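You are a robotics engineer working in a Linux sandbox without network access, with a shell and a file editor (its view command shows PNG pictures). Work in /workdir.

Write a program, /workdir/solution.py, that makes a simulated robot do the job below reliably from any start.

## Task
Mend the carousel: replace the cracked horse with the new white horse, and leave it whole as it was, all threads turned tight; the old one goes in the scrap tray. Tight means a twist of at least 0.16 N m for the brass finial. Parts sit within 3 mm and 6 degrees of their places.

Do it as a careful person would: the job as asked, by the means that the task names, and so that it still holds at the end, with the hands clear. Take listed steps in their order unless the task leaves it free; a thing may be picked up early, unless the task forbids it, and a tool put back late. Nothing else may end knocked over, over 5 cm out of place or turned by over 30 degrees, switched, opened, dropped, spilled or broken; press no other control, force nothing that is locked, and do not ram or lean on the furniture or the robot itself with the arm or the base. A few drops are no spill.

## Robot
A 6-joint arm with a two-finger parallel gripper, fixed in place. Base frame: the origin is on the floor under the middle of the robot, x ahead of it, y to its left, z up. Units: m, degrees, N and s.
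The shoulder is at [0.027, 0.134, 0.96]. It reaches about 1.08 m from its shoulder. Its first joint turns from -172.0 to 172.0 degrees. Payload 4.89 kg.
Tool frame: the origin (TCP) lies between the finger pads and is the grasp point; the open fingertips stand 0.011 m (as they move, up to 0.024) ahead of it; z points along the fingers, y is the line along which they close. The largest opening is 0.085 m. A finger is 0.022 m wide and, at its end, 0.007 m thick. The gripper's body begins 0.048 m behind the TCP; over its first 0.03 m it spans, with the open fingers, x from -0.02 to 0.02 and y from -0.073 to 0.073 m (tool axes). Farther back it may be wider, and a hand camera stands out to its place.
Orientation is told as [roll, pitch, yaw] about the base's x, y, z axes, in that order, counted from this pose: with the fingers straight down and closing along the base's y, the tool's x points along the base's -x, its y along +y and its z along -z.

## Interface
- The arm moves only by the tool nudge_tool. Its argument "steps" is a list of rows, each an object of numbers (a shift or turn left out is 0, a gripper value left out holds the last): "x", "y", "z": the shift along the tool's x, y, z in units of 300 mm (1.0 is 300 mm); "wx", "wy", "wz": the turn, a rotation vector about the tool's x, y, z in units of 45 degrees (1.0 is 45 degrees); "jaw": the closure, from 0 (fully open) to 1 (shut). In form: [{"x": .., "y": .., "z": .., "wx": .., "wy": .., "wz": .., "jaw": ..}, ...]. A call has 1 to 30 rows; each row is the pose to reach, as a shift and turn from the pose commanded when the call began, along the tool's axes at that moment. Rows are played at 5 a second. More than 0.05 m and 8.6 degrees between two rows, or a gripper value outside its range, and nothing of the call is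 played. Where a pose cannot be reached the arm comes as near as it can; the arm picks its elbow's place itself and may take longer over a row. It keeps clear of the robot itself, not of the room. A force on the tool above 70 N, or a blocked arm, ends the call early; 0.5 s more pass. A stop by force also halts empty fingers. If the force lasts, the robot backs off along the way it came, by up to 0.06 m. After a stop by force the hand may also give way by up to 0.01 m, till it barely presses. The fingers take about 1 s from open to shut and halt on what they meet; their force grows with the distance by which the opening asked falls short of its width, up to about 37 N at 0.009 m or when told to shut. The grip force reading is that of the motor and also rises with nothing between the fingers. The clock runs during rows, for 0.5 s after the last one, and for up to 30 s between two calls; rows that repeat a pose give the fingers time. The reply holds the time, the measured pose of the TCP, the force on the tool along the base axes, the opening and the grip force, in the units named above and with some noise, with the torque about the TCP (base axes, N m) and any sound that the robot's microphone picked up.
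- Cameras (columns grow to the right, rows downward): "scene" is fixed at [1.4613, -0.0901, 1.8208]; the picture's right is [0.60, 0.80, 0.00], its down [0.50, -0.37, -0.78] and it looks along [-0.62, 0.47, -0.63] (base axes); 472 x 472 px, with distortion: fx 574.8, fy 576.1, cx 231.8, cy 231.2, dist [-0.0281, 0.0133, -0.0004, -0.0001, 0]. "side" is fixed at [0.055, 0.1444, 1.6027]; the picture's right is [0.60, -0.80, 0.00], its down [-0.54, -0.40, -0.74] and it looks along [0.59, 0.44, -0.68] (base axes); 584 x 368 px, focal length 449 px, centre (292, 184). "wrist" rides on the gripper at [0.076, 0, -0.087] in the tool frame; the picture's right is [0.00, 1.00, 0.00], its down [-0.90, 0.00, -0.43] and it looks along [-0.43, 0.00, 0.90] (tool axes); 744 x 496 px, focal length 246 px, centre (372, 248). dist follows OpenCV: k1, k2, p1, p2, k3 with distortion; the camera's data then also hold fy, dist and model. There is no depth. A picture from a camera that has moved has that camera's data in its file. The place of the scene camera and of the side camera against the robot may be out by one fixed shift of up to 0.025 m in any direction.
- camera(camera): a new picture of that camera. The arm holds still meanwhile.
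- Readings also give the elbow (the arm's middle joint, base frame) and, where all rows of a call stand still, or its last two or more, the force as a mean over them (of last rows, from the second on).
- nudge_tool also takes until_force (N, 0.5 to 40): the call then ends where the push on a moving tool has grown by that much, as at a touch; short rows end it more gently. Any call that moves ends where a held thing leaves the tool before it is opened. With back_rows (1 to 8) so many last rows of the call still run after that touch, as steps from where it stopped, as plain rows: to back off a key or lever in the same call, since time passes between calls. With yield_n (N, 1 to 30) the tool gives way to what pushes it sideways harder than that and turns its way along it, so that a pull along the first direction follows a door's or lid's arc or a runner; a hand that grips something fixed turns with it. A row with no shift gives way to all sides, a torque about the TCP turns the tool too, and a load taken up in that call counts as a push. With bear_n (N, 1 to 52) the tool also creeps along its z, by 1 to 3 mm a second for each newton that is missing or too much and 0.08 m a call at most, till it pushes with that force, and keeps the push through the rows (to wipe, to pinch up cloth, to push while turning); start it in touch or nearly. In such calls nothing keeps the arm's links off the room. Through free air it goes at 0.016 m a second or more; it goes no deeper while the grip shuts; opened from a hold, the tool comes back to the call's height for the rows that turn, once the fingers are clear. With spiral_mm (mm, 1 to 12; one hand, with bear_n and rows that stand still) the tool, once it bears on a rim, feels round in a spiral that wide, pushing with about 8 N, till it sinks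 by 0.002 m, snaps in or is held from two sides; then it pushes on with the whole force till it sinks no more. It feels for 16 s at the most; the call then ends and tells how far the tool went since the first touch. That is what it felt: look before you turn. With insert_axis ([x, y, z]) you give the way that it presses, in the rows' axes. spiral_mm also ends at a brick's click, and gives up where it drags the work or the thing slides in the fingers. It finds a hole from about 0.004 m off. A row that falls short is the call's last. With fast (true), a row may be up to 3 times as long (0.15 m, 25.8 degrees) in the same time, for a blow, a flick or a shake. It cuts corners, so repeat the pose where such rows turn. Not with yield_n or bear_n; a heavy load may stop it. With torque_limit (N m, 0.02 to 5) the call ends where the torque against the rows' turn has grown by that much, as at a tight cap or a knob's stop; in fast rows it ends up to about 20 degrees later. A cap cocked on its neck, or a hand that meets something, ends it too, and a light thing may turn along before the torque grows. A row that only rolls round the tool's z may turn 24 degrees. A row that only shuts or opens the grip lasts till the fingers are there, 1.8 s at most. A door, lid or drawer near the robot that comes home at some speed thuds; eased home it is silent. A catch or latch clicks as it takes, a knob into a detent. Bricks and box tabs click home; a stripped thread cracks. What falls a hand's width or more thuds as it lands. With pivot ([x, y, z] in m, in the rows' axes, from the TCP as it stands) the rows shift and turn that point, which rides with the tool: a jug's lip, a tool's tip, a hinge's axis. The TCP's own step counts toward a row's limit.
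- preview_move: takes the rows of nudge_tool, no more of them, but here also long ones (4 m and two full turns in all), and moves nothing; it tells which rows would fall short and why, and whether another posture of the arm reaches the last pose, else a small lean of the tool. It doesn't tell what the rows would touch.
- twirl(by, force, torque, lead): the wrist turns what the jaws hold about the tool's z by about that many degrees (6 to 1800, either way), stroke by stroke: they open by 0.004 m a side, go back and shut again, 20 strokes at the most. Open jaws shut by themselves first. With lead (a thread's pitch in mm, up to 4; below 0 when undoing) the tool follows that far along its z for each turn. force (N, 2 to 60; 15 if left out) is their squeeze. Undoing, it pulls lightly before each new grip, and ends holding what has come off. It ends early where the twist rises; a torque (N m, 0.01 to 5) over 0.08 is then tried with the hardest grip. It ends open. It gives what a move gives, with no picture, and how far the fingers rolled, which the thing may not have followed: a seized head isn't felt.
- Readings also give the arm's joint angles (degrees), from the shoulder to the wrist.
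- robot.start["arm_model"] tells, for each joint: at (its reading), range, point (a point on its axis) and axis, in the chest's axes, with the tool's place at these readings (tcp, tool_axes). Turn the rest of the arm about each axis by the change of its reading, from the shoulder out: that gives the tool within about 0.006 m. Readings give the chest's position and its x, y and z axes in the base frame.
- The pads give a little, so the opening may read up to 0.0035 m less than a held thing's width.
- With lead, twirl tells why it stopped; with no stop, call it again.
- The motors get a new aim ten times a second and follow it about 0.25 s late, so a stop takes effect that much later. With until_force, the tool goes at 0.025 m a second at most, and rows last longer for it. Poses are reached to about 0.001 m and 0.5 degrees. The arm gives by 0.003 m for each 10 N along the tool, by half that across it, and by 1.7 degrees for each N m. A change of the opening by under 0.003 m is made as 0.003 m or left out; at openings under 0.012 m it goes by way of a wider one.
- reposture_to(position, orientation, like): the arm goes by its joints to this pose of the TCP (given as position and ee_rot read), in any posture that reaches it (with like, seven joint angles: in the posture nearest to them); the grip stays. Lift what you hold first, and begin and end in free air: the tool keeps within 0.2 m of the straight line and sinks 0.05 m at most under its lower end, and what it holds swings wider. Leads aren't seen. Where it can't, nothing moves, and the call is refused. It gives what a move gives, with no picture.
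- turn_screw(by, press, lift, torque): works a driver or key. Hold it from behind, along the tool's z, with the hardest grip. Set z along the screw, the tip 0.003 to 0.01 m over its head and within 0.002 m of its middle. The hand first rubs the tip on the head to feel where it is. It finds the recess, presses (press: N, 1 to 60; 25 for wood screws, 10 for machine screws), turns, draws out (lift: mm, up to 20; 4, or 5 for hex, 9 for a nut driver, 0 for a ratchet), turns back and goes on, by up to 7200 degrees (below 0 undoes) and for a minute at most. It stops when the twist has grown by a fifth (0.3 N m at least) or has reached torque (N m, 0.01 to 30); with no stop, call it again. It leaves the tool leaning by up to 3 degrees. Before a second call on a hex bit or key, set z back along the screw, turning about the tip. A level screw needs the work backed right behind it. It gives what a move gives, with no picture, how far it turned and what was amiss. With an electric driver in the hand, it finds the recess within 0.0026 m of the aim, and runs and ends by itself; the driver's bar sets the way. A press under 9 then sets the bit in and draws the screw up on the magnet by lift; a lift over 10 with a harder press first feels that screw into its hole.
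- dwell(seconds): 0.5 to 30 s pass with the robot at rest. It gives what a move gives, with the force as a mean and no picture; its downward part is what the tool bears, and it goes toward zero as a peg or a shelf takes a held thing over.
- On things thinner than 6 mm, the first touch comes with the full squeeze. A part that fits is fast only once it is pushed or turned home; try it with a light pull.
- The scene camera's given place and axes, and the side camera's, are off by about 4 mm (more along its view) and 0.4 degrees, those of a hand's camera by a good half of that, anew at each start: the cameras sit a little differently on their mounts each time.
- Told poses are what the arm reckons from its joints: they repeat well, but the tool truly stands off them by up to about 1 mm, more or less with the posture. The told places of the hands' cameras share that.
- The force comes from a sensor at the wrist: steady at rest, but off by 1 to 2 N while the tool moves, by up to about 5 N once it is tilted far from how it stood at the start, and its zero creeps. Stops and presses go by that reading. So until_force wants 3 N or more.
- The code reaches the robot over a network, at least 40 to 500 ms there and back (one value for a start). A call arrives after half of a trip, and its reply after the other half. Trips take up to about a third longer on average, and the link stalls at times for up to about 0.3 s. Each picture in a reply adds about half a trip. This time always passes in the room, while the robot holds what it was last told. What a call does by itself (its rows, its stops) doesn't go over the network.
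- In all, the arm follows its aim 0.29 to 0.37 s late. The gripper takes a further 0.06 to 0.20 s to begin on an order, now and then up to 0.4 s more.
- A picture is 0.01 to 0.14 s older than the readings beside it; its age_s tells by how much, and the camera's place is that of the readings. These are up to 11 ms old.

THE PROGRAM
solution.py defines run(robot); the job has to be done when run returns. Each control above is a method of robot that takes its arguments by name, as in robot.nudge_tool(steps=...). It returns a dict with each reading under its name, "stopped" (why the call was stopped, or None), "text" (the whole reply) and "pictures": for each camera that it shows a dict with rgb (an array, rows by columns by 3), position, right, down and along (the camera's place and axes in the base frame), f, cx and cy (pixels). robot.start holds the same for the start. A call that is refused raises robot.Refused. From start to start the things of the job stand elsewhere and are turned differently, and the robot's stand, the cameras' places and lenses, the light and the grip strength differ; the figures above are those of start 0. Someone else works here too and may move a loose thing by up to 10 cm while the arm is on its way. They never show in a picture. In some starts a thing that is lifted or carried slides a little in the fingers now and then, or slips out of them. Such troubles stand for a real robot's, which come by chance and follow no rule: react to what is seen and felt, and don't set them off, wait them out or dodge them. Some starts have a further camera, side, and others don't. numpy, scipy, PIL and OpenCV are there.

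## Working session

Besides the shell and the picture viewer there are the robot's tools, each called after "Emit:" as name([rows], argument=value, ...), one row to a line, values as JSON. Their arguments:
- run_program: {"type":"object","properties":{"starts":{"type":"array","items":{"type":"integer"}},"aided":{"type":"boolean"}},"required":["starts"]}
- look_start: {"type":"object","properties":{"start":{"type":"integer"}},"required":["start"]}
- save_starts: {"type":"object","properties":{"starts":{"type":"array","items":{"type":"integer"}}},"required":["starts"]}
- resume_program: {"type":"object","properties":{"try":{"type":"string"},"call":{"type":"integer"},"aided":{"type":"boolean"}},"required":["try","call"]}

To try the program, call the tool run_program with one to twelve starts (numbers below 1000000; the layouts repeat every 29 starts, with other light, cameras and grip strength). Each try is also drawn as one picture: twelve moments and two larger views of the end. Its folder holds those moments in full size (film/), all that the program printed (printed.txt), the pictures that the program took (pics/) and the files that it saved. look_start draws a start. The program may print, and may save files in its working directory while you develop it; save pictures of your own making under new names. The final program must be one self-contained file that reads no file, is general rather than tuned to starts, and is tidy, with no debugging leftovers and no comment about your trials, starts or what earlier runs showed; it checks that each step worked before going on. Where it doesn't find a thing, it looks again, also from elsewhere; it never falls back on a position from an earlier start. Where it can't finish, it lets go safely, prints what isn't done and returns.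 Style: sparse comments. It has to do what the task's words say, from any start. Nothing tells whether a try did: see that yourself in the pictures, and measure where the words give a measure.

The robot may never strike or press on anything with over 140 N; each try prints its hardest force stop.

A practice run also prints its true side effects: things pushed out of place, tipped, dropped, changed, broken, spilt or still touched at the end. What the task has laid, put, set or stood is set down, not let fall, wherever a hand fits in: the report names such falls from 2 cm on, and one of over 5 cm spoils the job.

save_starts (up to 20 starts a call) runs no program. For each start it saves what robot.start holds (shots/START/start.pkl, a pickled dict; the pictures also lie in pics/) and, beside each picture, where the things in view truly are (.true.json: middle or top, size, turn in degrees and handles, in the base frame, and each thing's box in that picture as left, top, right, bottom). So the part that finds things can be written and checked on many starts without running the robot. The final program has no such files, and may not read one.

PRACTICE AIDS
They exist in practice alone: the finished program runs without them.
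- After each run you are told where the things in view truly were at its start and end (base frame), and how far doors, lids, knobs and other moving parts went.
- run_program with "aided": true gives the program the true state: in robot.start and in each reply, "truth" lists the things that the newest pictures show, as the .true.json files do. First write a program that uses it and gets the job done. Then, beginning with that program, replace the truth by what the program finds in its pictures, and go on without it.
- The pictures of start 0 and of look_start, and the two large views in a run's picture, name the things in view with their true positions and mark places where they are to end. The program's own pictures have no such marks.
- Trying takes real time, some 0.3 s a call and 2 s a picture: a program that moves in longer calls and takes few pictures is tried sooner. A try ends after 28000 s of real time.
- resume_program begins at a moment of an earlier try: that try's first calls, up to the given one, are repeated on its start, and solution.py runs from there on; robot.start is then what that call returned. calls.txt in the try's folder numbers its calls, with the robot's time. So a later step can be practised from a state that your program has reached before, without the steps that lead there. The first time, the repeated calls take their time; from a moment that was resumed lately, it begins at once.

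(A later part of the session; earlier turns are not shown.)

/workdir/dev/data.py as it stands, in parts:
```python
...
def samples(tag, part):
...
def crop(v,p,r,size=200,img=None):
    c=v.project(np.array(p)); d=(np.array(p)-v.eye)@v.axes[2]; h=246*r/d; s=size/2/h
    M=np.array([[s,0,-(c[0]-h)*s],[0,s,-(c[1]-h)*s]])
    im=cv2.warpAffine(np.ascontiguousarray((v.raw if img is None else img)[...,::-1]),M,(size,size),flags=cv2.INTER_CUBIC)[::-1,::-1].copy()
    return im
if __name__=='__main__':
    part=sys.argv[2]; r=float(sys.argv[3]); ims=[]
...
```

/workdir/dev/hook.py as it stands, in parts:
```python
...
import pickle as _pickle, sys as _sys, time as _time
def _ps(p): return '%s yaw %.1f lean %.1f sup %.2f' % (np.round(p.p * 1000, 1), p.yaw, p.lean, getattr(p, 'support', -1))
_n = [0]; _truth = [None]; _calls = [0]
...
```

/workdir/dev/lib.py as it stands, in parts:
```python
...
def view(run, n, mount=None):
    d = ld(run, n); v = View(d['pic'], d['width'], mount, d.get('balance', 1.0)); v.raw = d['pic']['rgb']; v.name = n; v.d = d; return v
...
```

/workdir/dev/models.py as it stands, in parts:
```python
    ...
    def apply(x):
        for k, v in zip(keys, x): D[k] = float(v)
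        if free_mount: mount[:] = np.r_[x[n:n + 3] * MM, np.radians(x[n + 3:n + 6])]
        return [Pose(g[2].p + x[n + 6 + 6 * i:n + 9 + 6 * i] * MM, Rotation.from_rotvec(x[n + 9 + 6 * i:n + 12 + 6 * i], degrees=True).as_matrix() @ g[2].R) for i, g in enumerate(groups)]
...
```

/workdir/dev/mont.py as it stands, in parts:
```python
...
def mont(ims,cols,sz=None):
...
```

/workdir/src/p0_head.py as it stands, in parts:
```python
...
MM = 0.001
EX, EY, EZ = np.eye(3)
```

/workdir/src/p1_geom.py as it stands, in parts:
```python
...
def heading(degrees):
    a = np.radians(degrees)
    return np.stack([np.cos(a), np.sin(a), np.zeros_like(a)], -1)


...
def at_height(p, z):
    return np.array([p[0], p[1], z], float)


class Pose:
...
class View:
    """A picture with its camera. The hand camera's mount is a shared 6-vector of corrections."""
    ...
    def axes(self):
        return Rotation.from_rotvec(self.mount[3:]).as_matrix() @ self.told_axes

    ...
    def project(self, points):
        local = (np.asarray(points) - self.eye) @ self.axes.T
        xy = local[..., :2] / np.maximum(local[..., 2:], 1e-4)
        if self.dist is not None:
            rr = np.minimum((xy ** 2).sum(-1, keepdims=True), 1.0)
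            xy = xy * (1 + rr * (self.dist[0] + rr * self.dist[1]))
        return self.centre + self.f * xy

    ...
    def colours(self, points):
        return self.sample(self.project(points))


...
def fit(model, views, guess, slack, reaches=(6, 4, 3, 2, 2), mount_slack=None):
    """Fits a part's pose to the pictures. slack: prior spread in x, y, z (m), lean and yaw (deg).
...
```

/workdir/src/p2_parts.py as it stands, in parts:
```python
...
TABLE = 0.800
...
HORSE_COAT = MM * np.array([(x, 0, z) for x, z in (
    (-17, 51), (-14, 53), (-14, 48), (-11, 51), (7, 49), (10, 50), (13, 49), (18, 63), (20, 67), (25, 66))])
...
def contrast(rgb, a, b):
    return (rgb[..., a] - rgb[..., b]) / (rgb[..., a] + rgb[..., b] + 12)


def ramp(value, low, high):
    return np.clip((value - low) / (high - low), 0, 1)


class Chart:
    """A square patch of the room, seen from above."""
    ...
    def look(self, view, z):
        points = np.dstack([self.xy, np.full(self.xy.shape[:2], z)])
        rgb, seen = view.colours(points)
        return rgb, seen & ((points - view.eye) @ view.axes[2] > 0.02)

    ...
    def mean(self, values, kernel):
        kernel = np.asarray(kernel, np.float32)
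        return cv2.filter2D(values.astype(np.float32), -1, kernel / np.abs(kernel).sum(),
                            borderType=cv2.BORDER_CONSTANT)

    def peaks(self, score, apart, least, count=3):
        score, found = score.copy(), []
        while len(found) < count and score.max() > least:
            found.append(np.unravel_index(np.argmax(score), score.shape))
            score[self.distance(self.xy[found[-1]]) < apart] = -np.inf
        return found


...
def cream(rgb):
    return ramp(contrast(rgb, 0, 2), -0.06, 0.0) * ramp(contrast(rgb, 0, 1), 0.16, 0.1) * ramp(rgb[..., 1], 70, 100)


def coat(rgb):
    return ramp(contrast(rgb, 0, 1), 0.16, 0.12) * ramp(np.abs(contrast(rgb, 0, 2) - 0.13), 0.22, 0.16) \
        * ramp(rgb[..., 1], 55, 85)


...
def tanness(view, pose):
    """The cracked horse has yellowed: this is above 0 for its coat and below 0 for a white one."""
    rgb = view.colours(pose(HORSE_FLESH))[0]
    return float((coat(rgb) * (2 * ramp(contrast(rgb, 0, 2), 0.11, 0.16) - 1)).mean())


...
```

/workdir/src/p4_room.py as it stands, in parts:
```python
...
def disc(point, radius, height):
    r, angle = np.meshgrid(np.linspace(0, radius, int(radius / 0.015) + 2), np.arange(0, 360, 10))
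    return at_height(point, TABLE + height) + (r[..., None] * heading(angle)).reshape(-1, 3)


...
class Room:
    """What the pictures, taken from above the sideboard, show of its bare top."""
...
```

View /workdir/start0/pics/000_side.png

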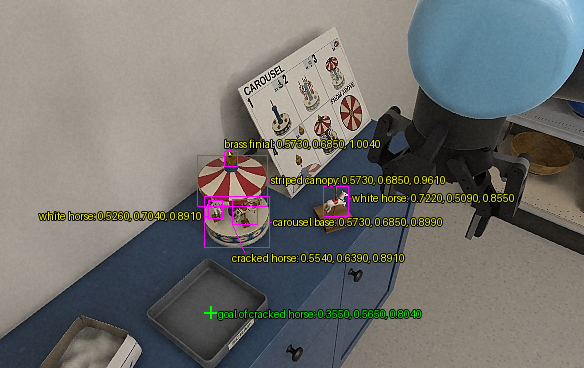

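View /workdir/dev/m1.png

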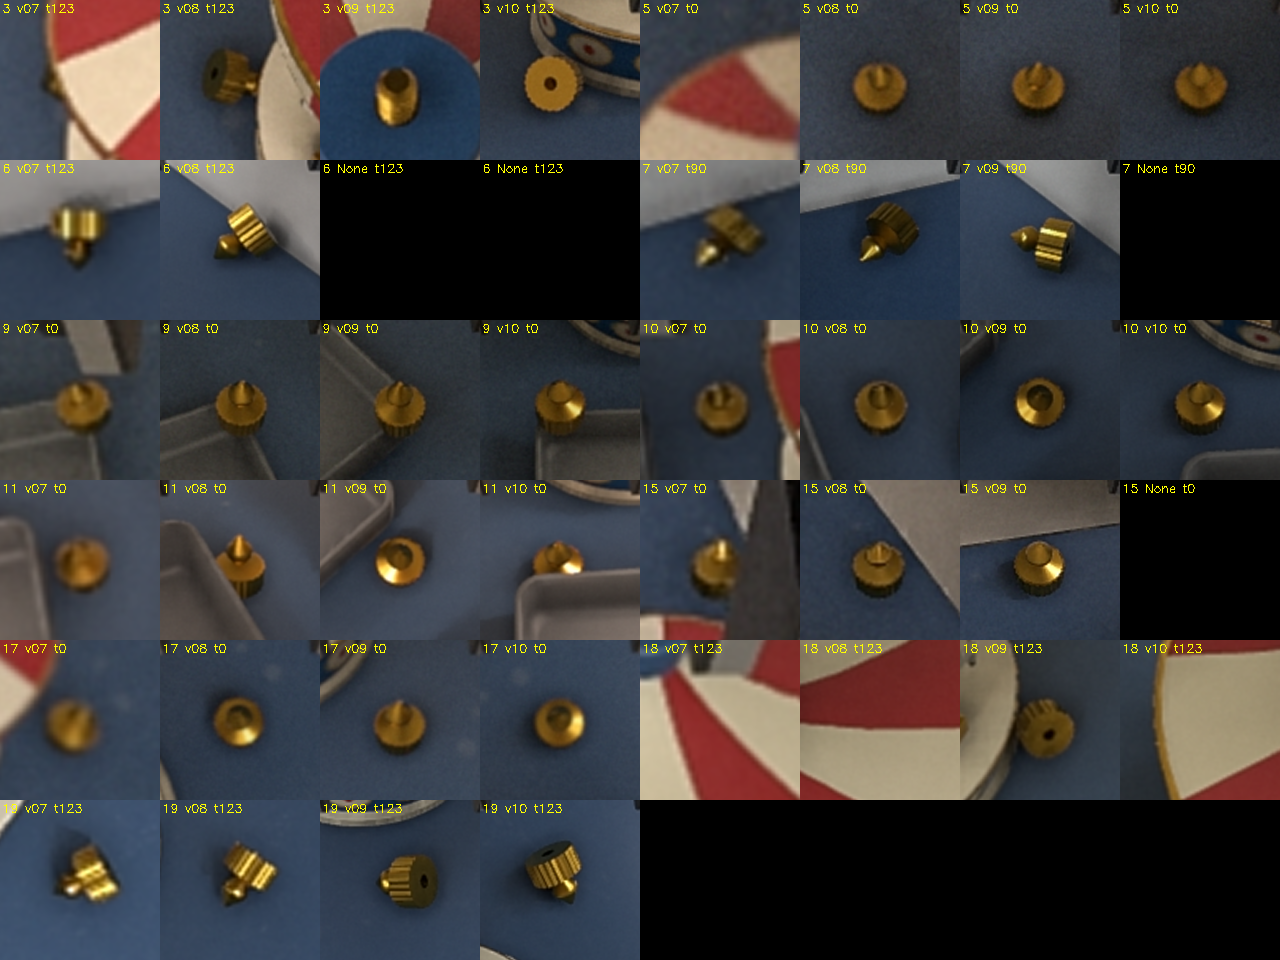

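View /workdir/dev/m3.png

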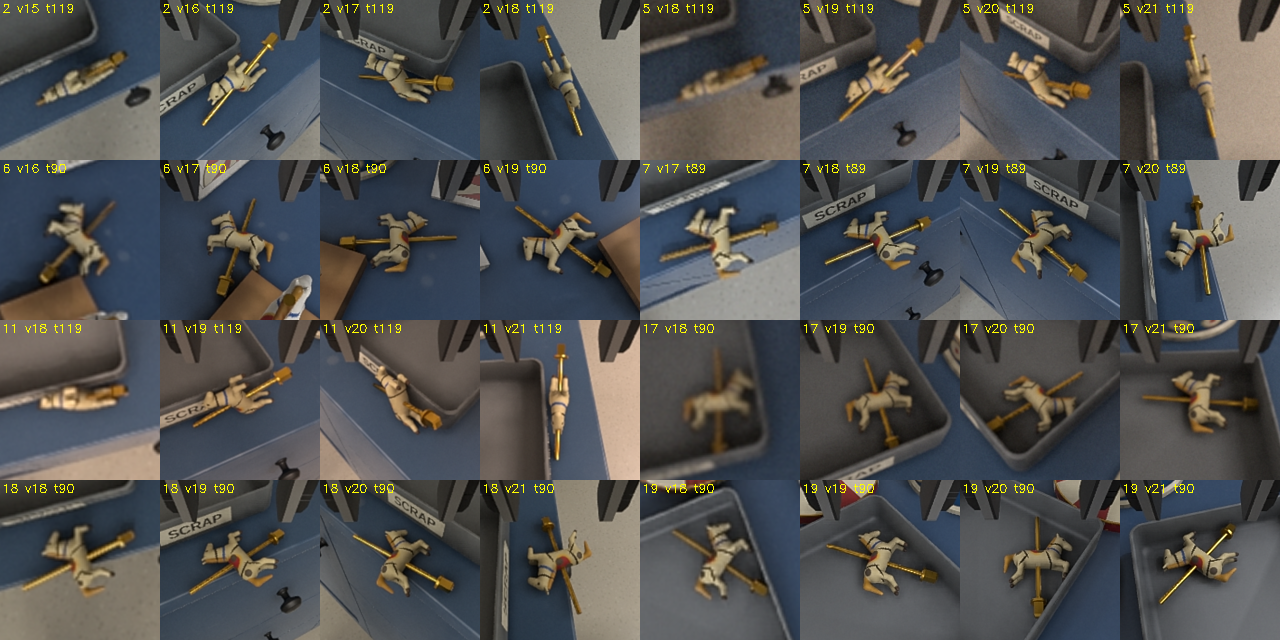

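View /workdir/dev/m2.png

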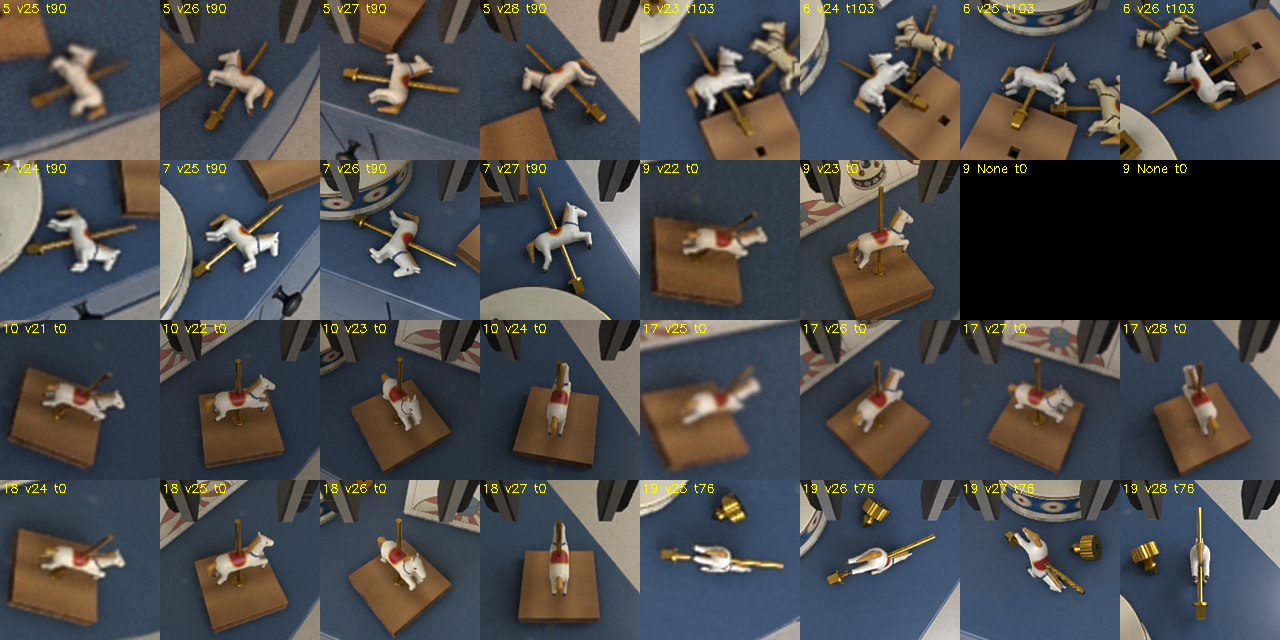

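```bash
cd /workdir; for d in runs/01[1-8]_*; do grep -n -B2 -A1 "left the tool" $d/printed.txt | grep -v injected | grep -q "^[0-9]*:  #" && { echo "== $d"; grep -n -B2 "  #.*left the tool" $d/printed.txt | grep -v injected | cut -c1-230; }; done 2>/dev/null | head -90
```

```text
== runs/013_start0
85-LOOK v06 #76 129.5 unscrew.look [0.573, 0.685, 1.0325] [0.0, 0.1, -155.6]
86-HAND finial [ 573.5  685.  1006.7] yaw -123.8 lean 1.1 sup 0.47 moved [0.6 0.  0.2]  TRUE [0.573, 0.685, 1.022] yaw 178.0 tilt 0 z [1.007, 1.037]
87:  #77 131.3 unscrew.travel.go.follow.play [0.4892, 0.7045, 1.0326] [0.0, 0.3, 165.2] F[0.6, -0.3, -0.1] T0.02 w0.0000 g29 q6 -116 stopped in row 6: the held thing left the tool; the commanded pose is now the measured one ['hear
== runs/015_start4
76-LOOK v06 #67 134.3 unscrew.look [0.561, 0.6407, 1.0327] [0.4, 0.1, -157.6]
77-HAND finial [ 561.5  641.  1007.2] yaw -124.3 lean 0.9 sup 0.64 moved [0.6 1.  0.3]  TRUE [0.561, 0.641, 1.022] yaw -176.0 tilt 1 z [1.007, 1.037]
78:  #68 139.3 unscrew.travel.go.follow.play [0.3418, 0.7798, 1.0327] [0.0, -0.3, 71.1] F[0.0, 0.4, 0.3] T0.00 w0.0000 g30 q6 -10 stopped in row 18: the held thing left the tool; the commanded pose is now the measured one ['heard:
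== runs/017_start0
69-  #58 109.4 remove_finial.pull_test.feel [0.5722, 0.6856, 1.0229] [0.1, -0.1, -155.7] F[-0.11, -0.26, -0.78] T-0.02 w0.0252 g37 q6 -160  
70-  #59 110.5 remove_finial.pull_test [0.5723, 0.6856, 1.0208] [0.1, 0.0, -155.7] F[-0.6, -0.6, -0.2] T0.01 w0.0252 g37 q6 -160  
71:  #60 112.0 remove_finial.go [0.5728, 0.6854, 1.0336] [0.1, 0.0, -155.7] F[0.4, -1.4, 0.2] T-0.01 w0.0132 g31 q6 -160 stopped in row 5: the held thing left the tool 
== runs/017_start13
77-LOOK v06 #66 136.4 remove_finial.look [0.4498, 0.7264, 1.0329] [-0.1, -0.3, -152.5]
78-HAND finial [ 449.6  726.4 1006.9] yaw -124.2 lean 0.7 sup -1.00 moved [0. 0. 0.]  TRUE [0.449, 0.727, 1.023] yaw -165.0 tilt 1 z [1.008, 1.038]
79:  #67 140.4 remove_finial.park.carry.go [0.4275, 0.6705, 1.0274] [0.1, -0.2, 129.2] F[0.7, -0.5, 0.8] T0.00 w0.0000 g31 q6 -78 stopped in row 12: the held thing left the tool ['heard: thud']
--
126-SPOT tray v15 NOT FOUND  TRUE [0.255, 0.565, 0.804] yaw 0.0 tilt None z None
127-  #101 204.3 scrap_old.go [0.436, 0.6087, 0.9692] [-0.2, -34.9, 84.0] F[-0.4, 0.4, -0.5] T0.00 w0.0039 g36 q6 -39  
128:  #102 206.6 scrap_old.round_carousel.carry.go [0.3555, 0.557, 0.9583] [-0.4, -34.2, 87.9] F[-0.3, 0.1, 0.0] T0.01 w0.0000 g32 q6 -42 stopped in row 8: the held thing left the tool 
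== runs/017_start8
177-  #135 266.0 close_canopy.take_canopy.grip.touch [0.342, 0.686, 0.8655] [0.1, -15.1, 67.9] F[-0.8, -0.2, -0.9] T0.00 w0.0448 g0 q6 -11  
178-  #136 267.7 close_canopy.take_canopy.grip.jaws [0.342, 0.686, 0.8657] [0.1, -15.1, 67.9] F[-0.78, -0.14, -0.39] T0.00 w0.0293 g36 q6 -11  
179:  #137 269.6 close_canopy.take_canopy.go [0.3419, 0.6868, 0.886] [0.1, -15.1, 67.9] F[-0.7, -0.1, -2.0] T0.00 w0.0000 g10 q6 -11 stopped in row 4: the held thing left the tool 
== runs/018_start11
77-HAND finial [ 476.8  629.1 1007. ] yaw -123.8 lean 0.4 sup -1.00 moved [0. 0. 0.]  TRUE [0.476, 0.629, 1.022] yaw -168.0 tilt 0 z [1.007, 1.037]
78-INJECT finial row 3 of 29 remove_finial.park.carry.go [0.4348, 0.6538, 1.0342] 1
--
134-  #105 183.8 scrap_old.go [0.4557, 0.5125, 0.9696] [0.2, -35.1, 80.3] F[-1.2, -0.7, -0.3] T-0.06 w0.0040 g39 q6 -44  
135-INJECT cracked horse row 6 of 20 scrap_old.round_carousel.carry.go [0.3506, 0.5085, 0.9578] 0
--
194-  #146 248.5 close_canopy.take_canopy.grip.settle.go [0.3791, 0.7829, 0.8651] [-0.1, -15.1, 67.8] F[-0.3, -0.9, -0.4] T0.02 w0.0448 g0 q6 -10  
195-  #147 250.0 close_canopy.take_canopy.grip.jaws [0.3795, 0.7822, 0.8652] [-0.1, -15.2, 67.9] F[-0.88, -0.87, -0.3] T-0.01 w0.0295 g44 q6 -10  
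196:  #148 251.7 close_canopy.take_canopy.go [0.3796, 0.782, 0.8858] [-0.1, -15.2, 67.8] F[-0.9, -0.7, -0.7] T-0.02 w0.0000 g9 q6 -10 stopped in row 4: the held thing left the tool 
```

```bash
cd /workdir; cat dev/jumps.py; python3 -m dev.jumps 017 | head -40; grep -n "70\|force on the tool" runs/018_start6/printed.txt | grep -v "^.*LOOK" | grep -i "force on\|above" | cut -c1-250
```

```text
import sys,glob,pickle,numpy as np
for d in sorted(glob.glob(f'runs/{sys.argv[1]}_*'),key=lambda s:int(s.split('start')[1])):
    last={}
    for f in sorted(glob.glob(d+'/v*.pkl')):
        p=pickle.load(open(f,'rb'))
        for t in p['truth'] or []:
            if t['name'] in ('scrap tray','wooden block','carousel base','tissue box','leaflet') and 'centre' in t:
                c=np.array(t['centre']); o=last.get(t['name'])
                if o is not None and (np.linalg.norm(c-o[0])>0.0035 or abs(t['yaw']-o[1])>3): print(d[9:],t['name'],o[2],'->',f[-7:-4],p['who'][:30],np.round((c-o[0])*1000),t['yaw']-o[1])
                last[t['name']]=(c,t['yaw'],f[-7:-4]+' '+p['who'][:30])
start4 scrap tray v19 scrap_old.look -> v20 scrap_old.look [-8.  0.  0.] 0.0
90:  #75 146.7 travel.go [0.3258, 0.8106, 1.036] [0.0, -11.0, 71.8] F[-1.2, -4.5, 1.0] T0.09 w0.0448 g0 q6 -9 stopped in row 12: the force on the tool passed its limit at 70 N (the readings are from after the stop) ['stops so far: 1, the hardest at 7
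```

```bash
cd /workdir; sed -n 78,96p runs/018_start6/printed.txt | cut -c1-330; grep -n "MOUNT" runs/018_start6/printed.txt | cut -c1-200; python3 - <<'E'
import pickle
d=pickle.load(open('runs/018_start6/v07.pkl','rb'))
for t in d['truth']: print(t)
E
```

```text
  #66 129.2 remove_finial.go [0.5597, 0.6686, 1.0331] [-0.1, -0.3, -156.3] F[-0.3, 0.0, -0.3] T-0.01 w0.0248 g33 q6 -160  
LOOK v06 #67 129.2 remove_finial.look [0.5597, 0.6686, 1.0331] [-0.1, -0.3, -156.3]
HAND finial [ 559.6  668.6 1006.8] yaw -123.9 lean 0.4 sup -1.00 moved [0. 0. 0.]  TRUE [0.56, 0.669, 1.022] yaw -138.0 tilt 0 z [1.007, 1.037]
INJECT finial row 10 of 24 remove_finial.park.carry.go [0.5292, 0.6105, 1.0237] 1
  #69 134.8 remove_finial.park.carry.go [0.5293, 0.6105, 1.0236] [0.0, -0.2, 119.4] F[0.01, -0.21, 0.35] T0.00 w0.0000 g27 q6 -77 injected: the held thing left the tool 
TROUBLE remove_finial injected: the held thing left the tool
  #70 137.5 recover.feel [0.5293, 0.6105, 1.0236] [0.0, -0.2, 119.4] F[0.05, -0.23, 0.37] T0.00 w0.0000 g27 q6 -77  
  #71 138.9 recover.jaws [0.5293, 0.6105, 1.0236] [0.0, -0.2, 119.4] F[0.03, -0.25, 0.35] T0.00 w0.0240 g0 q6 -77  
  #72 140.7 recover.go [0.5295, 0.6103, 1.053] [0.0, -0.2, 119.4] F[-0.2, -0.2, 0.0] T-0.02 w0.0240 g0 q6 -77  
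  #73 143.5 travel.go [0.4878, 0.5727, 1.1704] [0.0, 0.1, 73.4] F[0.2, -0.7, 0.4] T-0.02 w0.0448 g0 q6 -31  
LOOK v07 #74 143.5 look [0.4878, 0.5727, 1.1704] [0.0, 0.1, 73.4]
RESULT finial last [0.529 0.611 0.997] centre [0.559 0.669 0.8  ] tray [0.354 0.565 0.8  ] {'name': 'brass finial', 'centre': [0.332, 0.827, 0.809], 'size': [0.025, 0.025, 0.03], 'yaw': -7.0, 'tilt': 123, 'foot_top_z': [0.787, 0.831]}
  #75 146.7 travel.go [0.3258, 0.8106, 1.036] [0.0, -11.0, 71.8] F[-1.2, -4.5, 1.0] T0.09 w0.0448 g0 q6 -9 stopped in row 12: the force on the tool passed its limit at 70 N (the readings are from after the stop) ['stops so far: 1, the hardest at 70 N']
  #76 151.3 travel.go [0.3683, 0.7971, 0.8971] [0.4, -28.0, 141.3] F[-1.0, 0.4, -0.8] T0.00 w0.0448 g0 q6 -90  ['stops so far: 1, the hardest at 70 N']
LOOK v08 #77 151.3 look [0.3683, 0.7971, 0.8971] [0.4, -28.0, 141.3]
DATA finial v08
  #78 156.8 remove_canopy.take_canopy.sight.travel.go [0.5513, 0.6566, 1.0336] [0.0, -14.9, 53.4] F[0.3, -0.8, 1.0] T0.02 w0.0448 g0 q6 -10  ['stops so far: 1, the hardest at 70 N']
LOOK v09 #79 156.8 remove_canopy.take_canopy.sight.look [0.5513, 0.6566, 1.0336] [0.0, -14.9, 53.4]
SPOT canopy v09 [559.6 668.8 933.5] yaw -8.8 lean 0.0 sup 0.89  TRUE [0.56, 0.669, 0.961] yaw 21.0 tilt 0 z [0.934, 0.989]
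18:MOUNT [ 0.32 -1.83  2.27] [0.1  0.06 0.24] [559.7 668.4 933.6] yaw -8.8 lean 0.0 sup 0.79 facing 90.0 spots None <bound method Job.finial_spot of <<run_path>.Job object at 0x7f71f9bb9d30>>
{'name': 'carousel base', 'centre': [0.56, 0.669, 0.899], 'size': [0.15, 0.15, 0.198], 'yaw': 21.0, 'tilt': 0, 'foot_top_z': [0.8, 0.998]}
{'name': 'white horse', 'centre': [0.628, 0.486, 0.855], 'size': [0.06, 0.015, 0.101], 'yaw': 3.0, 'tilt': 0, 'foot_top_z': [0.805, 0.906]}
{'name': 'white horse', 'centre': [0.606, 0.688, 0.891], 'size': [0.06, 0.015, 0.101], 'yaw': 111.0, 'tilt': 0, 'foot_top_z': [0.841, 0.942]}
{'name': 'white horse', 'centre': [0.541, 0.715, 0.891], 'size': [0.06, 0.015, 0.101], 'yaw': -159.0, 'tilt': 0, 'foot_top_z': [0.841, 0.942]}
{'name': 'white horse', 'centre': [0.514, 0.65, 0.891], 'size': [0.06, 0.015, 0.101], 'yaw': -69.0, 'tilt': 0, 'foot_top_z': [0.841, 0.942]}
{'name': 'striped canopy', 'centre': [0.56, 0.669, 0.961], 'size': [0.149, 0.149, 0.055], 'yaw': 21.0, 'tilt': 0, 'foot_top_z': [0.934, 0.989]}
{'name': 'brass finial', 'centre': [0.332, 0.827, 0.809], 'size': [0.025, 0.025, 0.03], 'yaw': -7.0, 'tilt': 123, 'foot_top_z': [0.787, 0.831]}
{'name': 'cracked horse', 'centre': [0.579, 0.622, 0.891], 'size': [0.06, 0.015, 0.101], 'yaw': 21.0, 'tilt': 0, 'foot_top_z': [0.841, 0.942]}
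{'name': 'scrap tray', 'top': [0.355, 0.565, 0.804], 'size': [0.164, 0.164], 'yaw': 0.0}
{'name': 'scrap tray', 'centre': [0.355, 0.565, 0.817], 'size': [0.17, 0.17, 0.035], 'yaw': 0.0, 'tilt': 0, 'foot_top_z': [0.8, 0.835]}
{'name': 'wooden block', 'centre': [0.627, 0.486, 0.808], 'size': [0.075, 0.075, 0.016], 'yaw': 3.0, 'tilt': 0, 'foot_top_z': [0.8, 0.816]}
```

```bash
cd /workdir; ls runs/018_start6/film runs/018_start6/pics | head -40; python3 - <<'E'
from dev.data import *
a=cv2.imread('runs/018_start6/pics/000_scene.png'); v=V('018_start6','v07'); w=V('018_start6','v08')
im=np.zeros((992,1216,3),np.uint8); im[:472,:472]=a; im[:496,472:]=v.raw[::-1,::-1,::-1]; im[496:,472:]=w.raw[::-1,::-1,::-1]
cv2.imwrite('dev/m1.png',im)
vs=[V('018_start6','v%02d'%k) for k in range(1,5)]
r=Room(vs[1:],np.array([0.56,0.669,0.8])); print(r.front,r.back,r.facing)
E
```

```text
runs/018_start6/film:
00_0s.png
01_20s.png
02_41s.png
03_60s.png
04_79s.png
05_98s.png
06_126s.png
07_151s.png
08_183s.png
09_216s.png
10_255s.png
11_300s.png

runs/018_start6/pics:
000_scene.json
000_scene.png
000_side.json
000_side.png
000_wrist.json
000_wrist.png
002_wrist.json
002_wrist.png
005_wrist.json
005_wrist.png
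008_wrist.json
008_wrist.png
010_wrist.json
010_wrist.png
013_wrist.json
013_wrist.png
015_wrist.json
015_wrist.png
086_wrist.json
086_wrist.png
095_wrist.json
095_wrist.png
099_wrist.json
099_wrist.png
101_wrist.json
0.4290000000000004 0.8490000000000008 90.0
```

View /workdir/dev/m1.png

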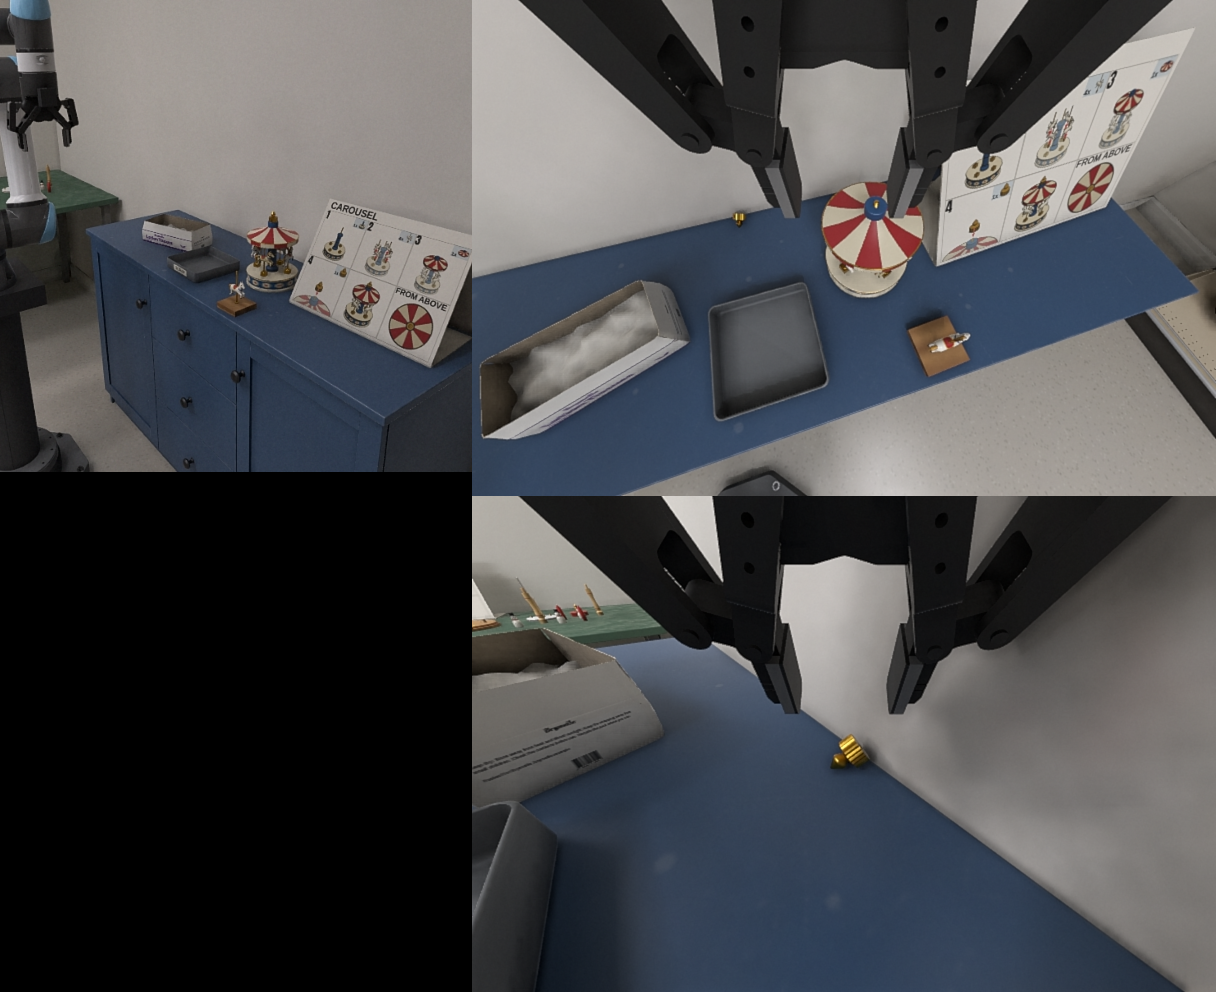

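```bash
cd /workdir; python3 - <<'E'
from dev.data import *
ims=[]
for s in samples('018','canopy'):
    if s['true']['tilt']<10: continue
    print(s['run'],s['true'],s['centre'])
    for n in ([s['over']]+s['near']+[None]*3)[:4]:
        im=crop(V(s['run'],n),s['true']['centre'],0.12,300) if n else np.zeros((300,300,3),np.uint8)
        ims.append(im)
cv2.imwrite('dev/m1.png',mont(ims,4))
E
```

```text
018_start2 {'name': 'striped canopy', 'centre': [0.439, 0.671, 0.831], 'size': [0.149, 0.149, 0.055], 'yaw': 50.0, 'tilt': 145, 'foot_top_z': [0.764, 0.899]} [0.566 0.539 0.8  ]
018_start3 {'name': 'striped canopy', 'centre': [0.551, 0.8, 0.831], 'size': [0.149, 0.149, 0.055], 'yaw': 106.0, 'tilt': 145, 'foot_top_z': [0.76, 0.902]} [0.535 0.653 0.8  ]
018_start5 {'name': 'striped canopy', 'centre': [0.361, 0.759, 0.831], 'size': [0.149, 0.149, 0.055], 'yaw': 72.0, 'tilt': 145, 'foot_top_z': [0.748, 0.914]} [0.47  0.579 0.8  ]
018_start9 {'name': 'striped canopy', 'centre': [0.431, 0.869, 0.827], 'size': [0.149, 0.149, 0.055], 'yaw': 38.0, 'tilt': 180, 'foot_top_z': [0.8, 0.855]} [0.523 0.71  0.8  ]
```

View /workdir/dev/m1.png

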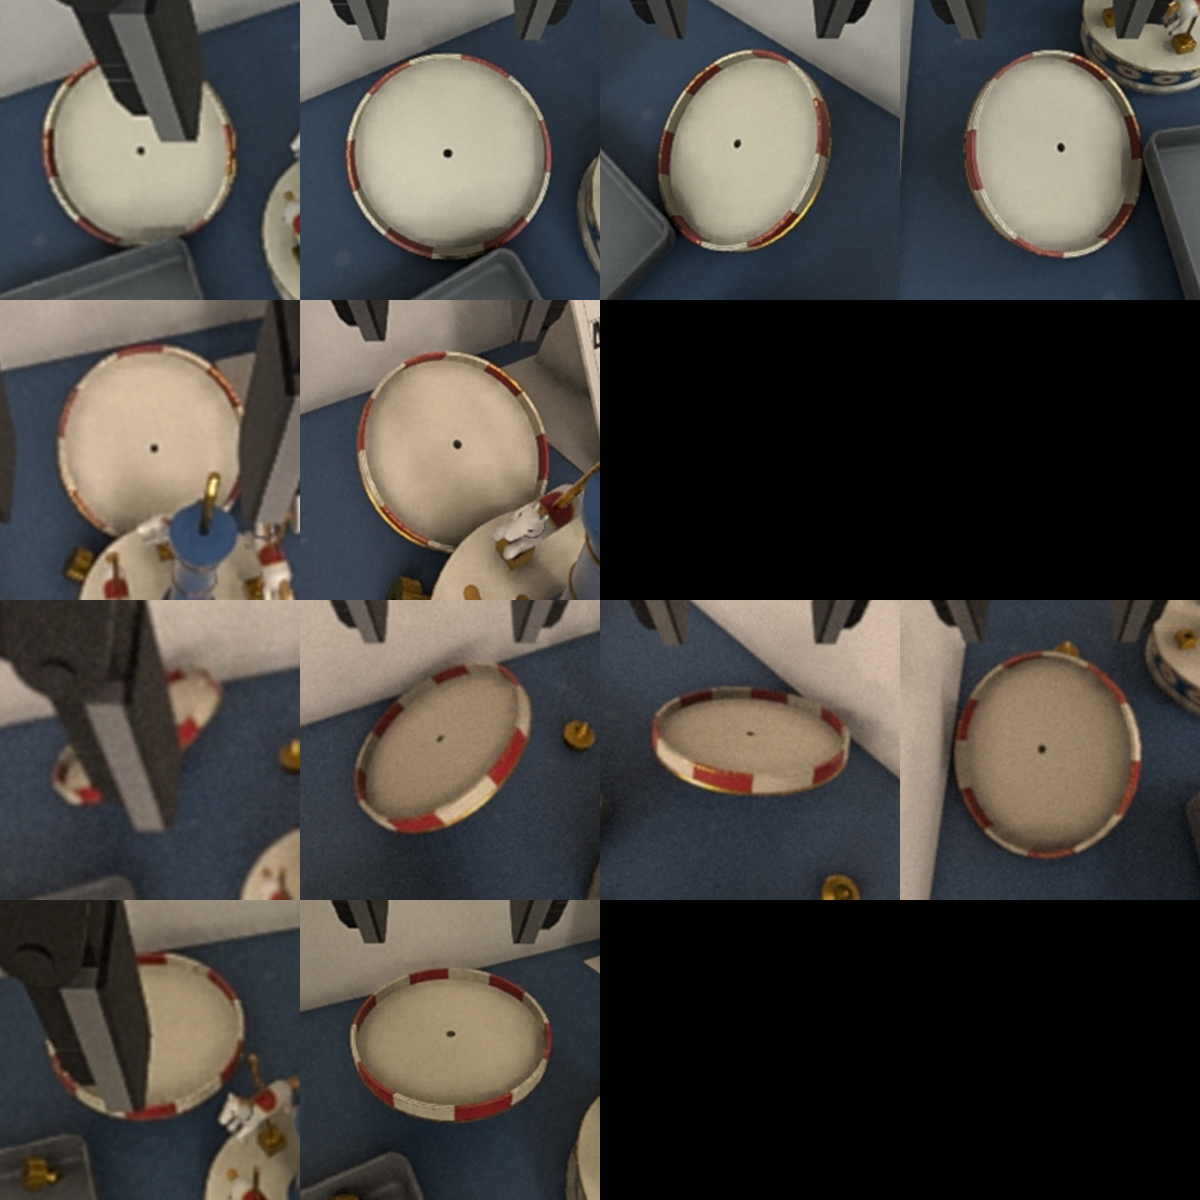

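```bash
cd /workdir; cat > dev/find.py <<'E'
from dev.data import *
import time, copy
GOLD, COAT, SCARLET, IVORY = range(4)
def gold(rgb):
    r, g, b = np.moveaxis(rgb, -1, 0)
    return ramp((g - b) / (g + b + 6), 0.12, 0.22) * ramp((g - b) / np.maximum(r - b, 1), 0.48, 0.58)

def stained(view, point, blurs):
    """Copies of the view that hold GOLD, COAT, SCARLET and IVORY, blurred by those lengths at the point."""
    rgb, scale = view.rgb, view.f[0] / np.linalg.norm(point - view.eye)
    def narrow(values):
        return cv2.morphologyEx(np.float32(values), cv2.MORPH_TOPHAT, np.ones((int(0.03 * scale) | 1,) * 2))
    pale = coat(rgb) * ramp(narrow(rgb[..., 0]) / (rgb[..., 0] + 10), 0.08, 0.25)
    stains = np.float32(np.dstack([narrow(gold(rgb)), pale, ramp(contrast(rgb, 0, 1), 0.25, 0.38), cream(rgb)]))
    out = []
    for blur in blurs:
        v = copy.copy(view); v.rgb = cv2.GaussianBlur(stains * view.clear[..., None], (0, 0), blur * scale); out.append(v)
    return out

def sample4(self, uv):
    shape = uv.shape[:-1]
    flat = np.clip(uv.reshape(-1, 2), -9, 9999).astype(np.float32)
    count = len(flat)
    grid = np.resize(flat, (count // 1024 + 1, 1024, 2))
    rgb = cv2.remap(self.rgb, grid, None, cv2.INTER_LINEAR, borderMode=cv2.BORDER_REPLICATE)
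    seen = cv2.remap(self.clear, grid, None, cv2.INTER_NEAREST)
    return (rgb.reshape(-1, self.rgb.shape[2])[:count].reshape(*shape, -1), seen.reshape(-1)[:count].reshape(shape) > 0)
View.sample = sample4

def shown(views, points, stain):
    return np.mean([np.where(seen, values[..., stain], 0.3) for values, seen in (v.colours(points) for v in views)], 0)

def rings(*rz, step=45):
    return MM * np.vstack([r * heading(np.arange(0, 360, step) + 9.0 * z) + z * EZ for r, z in rz])
FINIAL_MARKS = {GOLD: np.vstack([rings((11.8, 0.7), (11.8, 10.3), step=30), rings((5.5, 20.5), step=60), MM * np.array([(0,0,15),(0,0,24),(0,0,26),(0,0,27.5),(0,0,28.5)])])}
HORSE_MARKS = {GOLD: MM * np.array([(0, 0, z) for z in (2, 6, 10, 13, 19, 25, 31, 70, 77, 84, 91, 98)]),
               COAT: np.vstack([HORSE_COAT, MM * np.array([(x, s * 4.5, z) for s in (1, -1) for x, z in ((-14.5, 43), (-15, 36), (16, 46), (24, 42))])]),
               }
def hunt(marks, middle, stages, seed, rng):
    count = 1500
    p, R = seed + 0.005 * rng.normal(size=(count, 3)), Rotation.random(count, random_state=rng)
    for views, keep, shift, turn in zip(np.repeat(stages, 6, 0), np.geomspace(150, 12, 18).astype(int), np.geomspace(0.004, 0.0003, 18), np.geomspace(0.3, 0.02, 18)):
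        score = 1.0
        for stain, points in marks.items():
            at = p[:, None] + (points - middle) @ R.as_matrix().transpose(0, 2, 1)
            score = score * shown(views, at, stain).mean(1) ** (1 / len(marks)) * ramp(at[..., 2].min(1), TABLE - 0.01, TABLE)
        best = np.argsort(-score)[:keep]
        top = Pose(p[best[0]] - R[best[0]].apply(middle), R[best[0]].as_matrix()); top.support = score[best[0]]
        parents = np.resize(best, 600)
        noise = rng.normal(size=(600, 6)) * (np.arange(600) >= keep)[:, None]
        p, R = p[parents] + shift * noise[:, :3], Rotation.from_rotvec(turn * noise[:, 3:]) * R[parents]
    return top

def fallen(views, near, marks, middle, main):
    wide, *stages = zip(*(stained(v, near, (0.007, 0.003, 0.0015, 0.0006)) for v in views))
    chart = Chart(near, 0.3, 0.005); levels = TABLE + np.arange(0.008, 0.06, 0.01)
    votes = np.array([np.mean([values[..., main] * seen for values, seen in (chart.look(v, z) for v in wide)], 0) for z in levels])
    rng = np.random.default_rng(0)
    return [hunt(marks, middle, stages, at_height(chart.xy[c], levels[votes[:, c[0], c[1]].argmax()]), rng) for c in chart.peaks(votes.max(0), 0.03, 0.1, 6)]

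def hide(view, points):
    both = np.vstack([points, np.c_[points[:, :2], np.full(len(points), TABLE)]])
    if ((both - view.eye) @ view.axes[2]).min() > 0.005:
        cv2.fillConvexPoly(view.clear, cv2.convexHull(np.int32(np.clip(view.project(both), -3000, 3000))), 0)

if __name__=='__main__':
  for part in sys.argv[1:]:
    ims=[]
    for s in samples('018',part):
        vs=[V(s['run'],n) for n in s['near']]; t=np.array(s['true']['centre']); t0=time.time()
        for v in vs: hide(v, disc(s['centre'],0.077,0.147) if part=='finial' else disc(s['centre'],0.06,0.145))
        marks,middle,main=(FINIAL_MARKS,0.009*EZ,GOLD) if part=='finial' else (HORSE_MARKS,0.05*EZ,COAT)
        res=sorted(fallen(vs,at_height(t,TABLE+0.01)+[0.01,0.01,0],marks,middle,main),key=lambda p:-p.support)
        c=0.015*EZ if part=='finial' else 0.0505*EZ
        print(s['run'],len(vs),'true tilt',s['true']['tilt'],'%.1fs'%(time.time()-t0),' | '.join('%.2f d%s lean %.0f'%(p.support,np.round((p(c)-t)*1000).astype(int),p.lean) for p in res[:3]))
        if part!='finial' and res:
            f=fit(horse_model,vs,res[0],(0.003,0.003,0.003,8,8),(4,3,2,2)); print('      fit %.2f'%f.support,np.round((f(c)-t)*1000,1),'lean %.1f'%f.lean, 'tan %.2f'%np.mean([tanness(v,f) for v in vs]))
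E
python3 -m dev.find finial 'cracked horse' 'new horse'
```

```text
018_start3 3 true tilt 123 0.7s 0.62 d[ 0  9 -2] lean 123 | 0.60 d[-3  9  0] lean 129 | 0.51 d[-10  -4  19] lean 36
018_start5 3 true tilt 0 0.7s 0.88 d[ 0 -1 -1] lean 1 | 0.65 d[-3 -7 -1] lean 171 | 0.65 d[-3 -7 -1] lean 170
018_start6 1 true tilt 123 0.2s 0.91 d[-1 -1 -1] lean 119 | 0.91 d[-1 -1 -1] lean 120 | 0.73 d[ 6 -3 10] lean 83
018_start7 2 true tilt 90 0.5s 0.84 d[ 1  2 -3] lean 109 | 0.76 d[ 7 -3  5] lean 52 | 0.67 d[ 5 -1 12] lean 8
018_start9 3 true tilt 0 0.6s 0.95 d[-1 -3 -1] lean 23 | 0.94 d[-1 -3 -1] lean 22 | 0.92 d[-1 -2 -3] lean 21
018_start10 3 true tilt 0 0.6s 0.88 d[ 0 -1  0] lean 5 | 0.75 d[ 2  0 -7] lean 128 | 0.65 d[ 2 -3  1] lean 155
018_start11 3 true tilt 0 0.5s 0.71 d[-1  0 -1] lean 1 | 0.62 d[ 2  1 -8] lean 121 | 0.31 d[-47  -1  73] lean 137
018_start15 2 true tilt 0 0.4s 0.86 d[-1  0  0] lean 5 | 0.75 d[-7 -2  3] lean 40 | 0.42 d[111 -86  35] lean 39
018_start17 3 true tilt 0 0.6s 0.85 d[ 0  0 -1] lean 0 | 0.65 d[0 1 2] lean 130 | 0.50 d[111 147  43] lean 38
018_start18 3 true tilt 123 0.6s 0.49 d[294 105   0] lean 115 | 0.49 d[291 103   1] lean 128 | 0.46 d[265  80  36] lean 38
018_start19 3 true tilt 123 0.6s 0.84 d[ 0 -1 -1] lean 121 | 0.75 d[ 1 -2  1] lean 136 | 0.58 d[136 142  51] lean 56
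018_start2 3 true tilt 119 0.6s 0.94 d[-1 -1  0] lean 120 | 0.52 d[ 244 -163   13] lean 64 | 0.51 d[ 284 -167  -15] lean 102
      fit 0.75 [-0.3 -0.3 -0.6] lean 118.8 tan 0.82
018_start5 3 true tilt 119 0.6s 0.89 d[ 0 -1 -1] lean 120 | 0.49 d[ 69 231  12] lean 98 | 0.48 d[ 69 248   0] lean 58
      fit 0.66 [ 0.  -0.8 -2.2] lean 119.0 tan 0.76
018_start6 3 true tilt 90 0.7s 0.94 d[ 1 -1  0] lean 91 | 0.73 d[-54 -69  47] lean 176 | 0.72 d[-54 -69  48] lean 177
      fit 0.75 [-0.4 -1.  -0.4] lean 90.3 tan 0.84
018_start7 3 true tilt 89 0.6s 0.92 d[ 0 -2  2] lean 89 | 0.42 d[ 93 239  15] lean 106 | 0.40 d[166 223   3] lean 100
      fit 0.78 [ 0.7 -1.8  0.2] lean 88.8 tan 0.65
018_start11 3 true tilt 119 0.6s 0.91 d[-2  0 -2] lean 121 | 0.61 d[ 58 193   7] lean 57 | 0.60 d[ 60 196   4] lean 58
      fit 0.71 [-0.2  0.1 -1.4] lean 119.7 tan 0.77
018_start17 3 true tilt 90 0.6s 0.94 d[-1  1  1] lean 92 | 0.48 d[132 140   0] lean 81 | 0.41 d[140 208  16] lean 69
      fit 0.65 [-1.  -0.5 -0.4] lean 91.1 tan 0.85
018_start18 3 true tilt 90 0.6s 0.92 d[-1  0 -1] lean 92 | 0.48 d[-16  43   4] lean 100 | 0.39 d[ 63 235  40] lean 122
      fit 0.81 [ 0.3 -0.6 -0.8] lean 89.8 tan 0.66
018_start19 3 true tilt 90 0.6s 0.96 d[-1 -2  0] lean 88 | 0.54 d[175 -26   7] lean 108 | 0.42 d[-195   -9   26] lean 137
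      fit 0.68 [-1.  -1.2 -0.4] lean 89.9 tan 0.81
018_start5 3 true tilt 90 0.6s 0.99 d[ 0 -2 -1] lean 90 | 0.92 d[-1 -2  0] lean 90 | 0.63 d[173 185  20] lean 113
      fit 0.65 [ 0.5 -1.9 -1.2] lean 90.5 tan -0.90
018_start6 3 true tilt 103 0.6s 0.96 d[-2 -2 -1] lean 105 | 0.84 d[63  3 -7] lean 92 | 0.56 d[154  83  39] lean 95
      fit 0.82 [-1.8 -1.1 -0.8] lean 104.3 tan -0.94
018_start7 3 true tilt 90 0.6s 0.69 d[253 203  17] lean 109 | 0.64 d[200 144  42] lean 74 | 0.63 d[204 147  39] lean 75
      fit 0.16 [253.1 202.3  16.9] lean 110.2 tan -0.10
018_start9 1 true tilt 0 0.3s 0.74 d[ 136 -127  -30] lean 111 | 0.73 d[ 116 -126  -14] lean 114 | 0.73 d[ 106 -148  -18] lean 122
      fit 0.22 [ 133.5 -126.8  -28.5] lean 108.0 tan -0.53
018_start10 3 true tilt 0 0.6s 0.74 d[162 111   2] lean 55 | 0.63 d[203 146 -32] lean 119 | 0.55 d[179 113  -6] lean 63
      fit 0.26 [160.7 109.4   2.5] lean 55.0 tan -0.36
018_start17 3 true tilt 0 0.6s 0.73 d[112  92   8] lean 58 | 0.61 d[ 87 109  -2] lean 48 | 0.59 d[274 151 -20] lean 117
      fit 0.17 [111.4  91.7   9. ] lean 59.7 tan -0.54
018_start18 3 true tilt 0 0.6s 0.75 d[172 110   5] lean 62 | 0.70 d[186 111   0] lean 58 | 0.49 d[219 109 -15] lean 72
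      fit 0.25 [171.  109.3   4.2] lean 64.5 tan -0.39
018_start19 3 true tilt 76 0.6s 0.82 d[-1  0 -2] lean 105 | 0.55 d[254 127  33] lean 67 | 0.45 d[269 166   3] lean 53
      fit 0.44 [-0.6  0.1 -1.8] lean 104.3 tan -0.42
```

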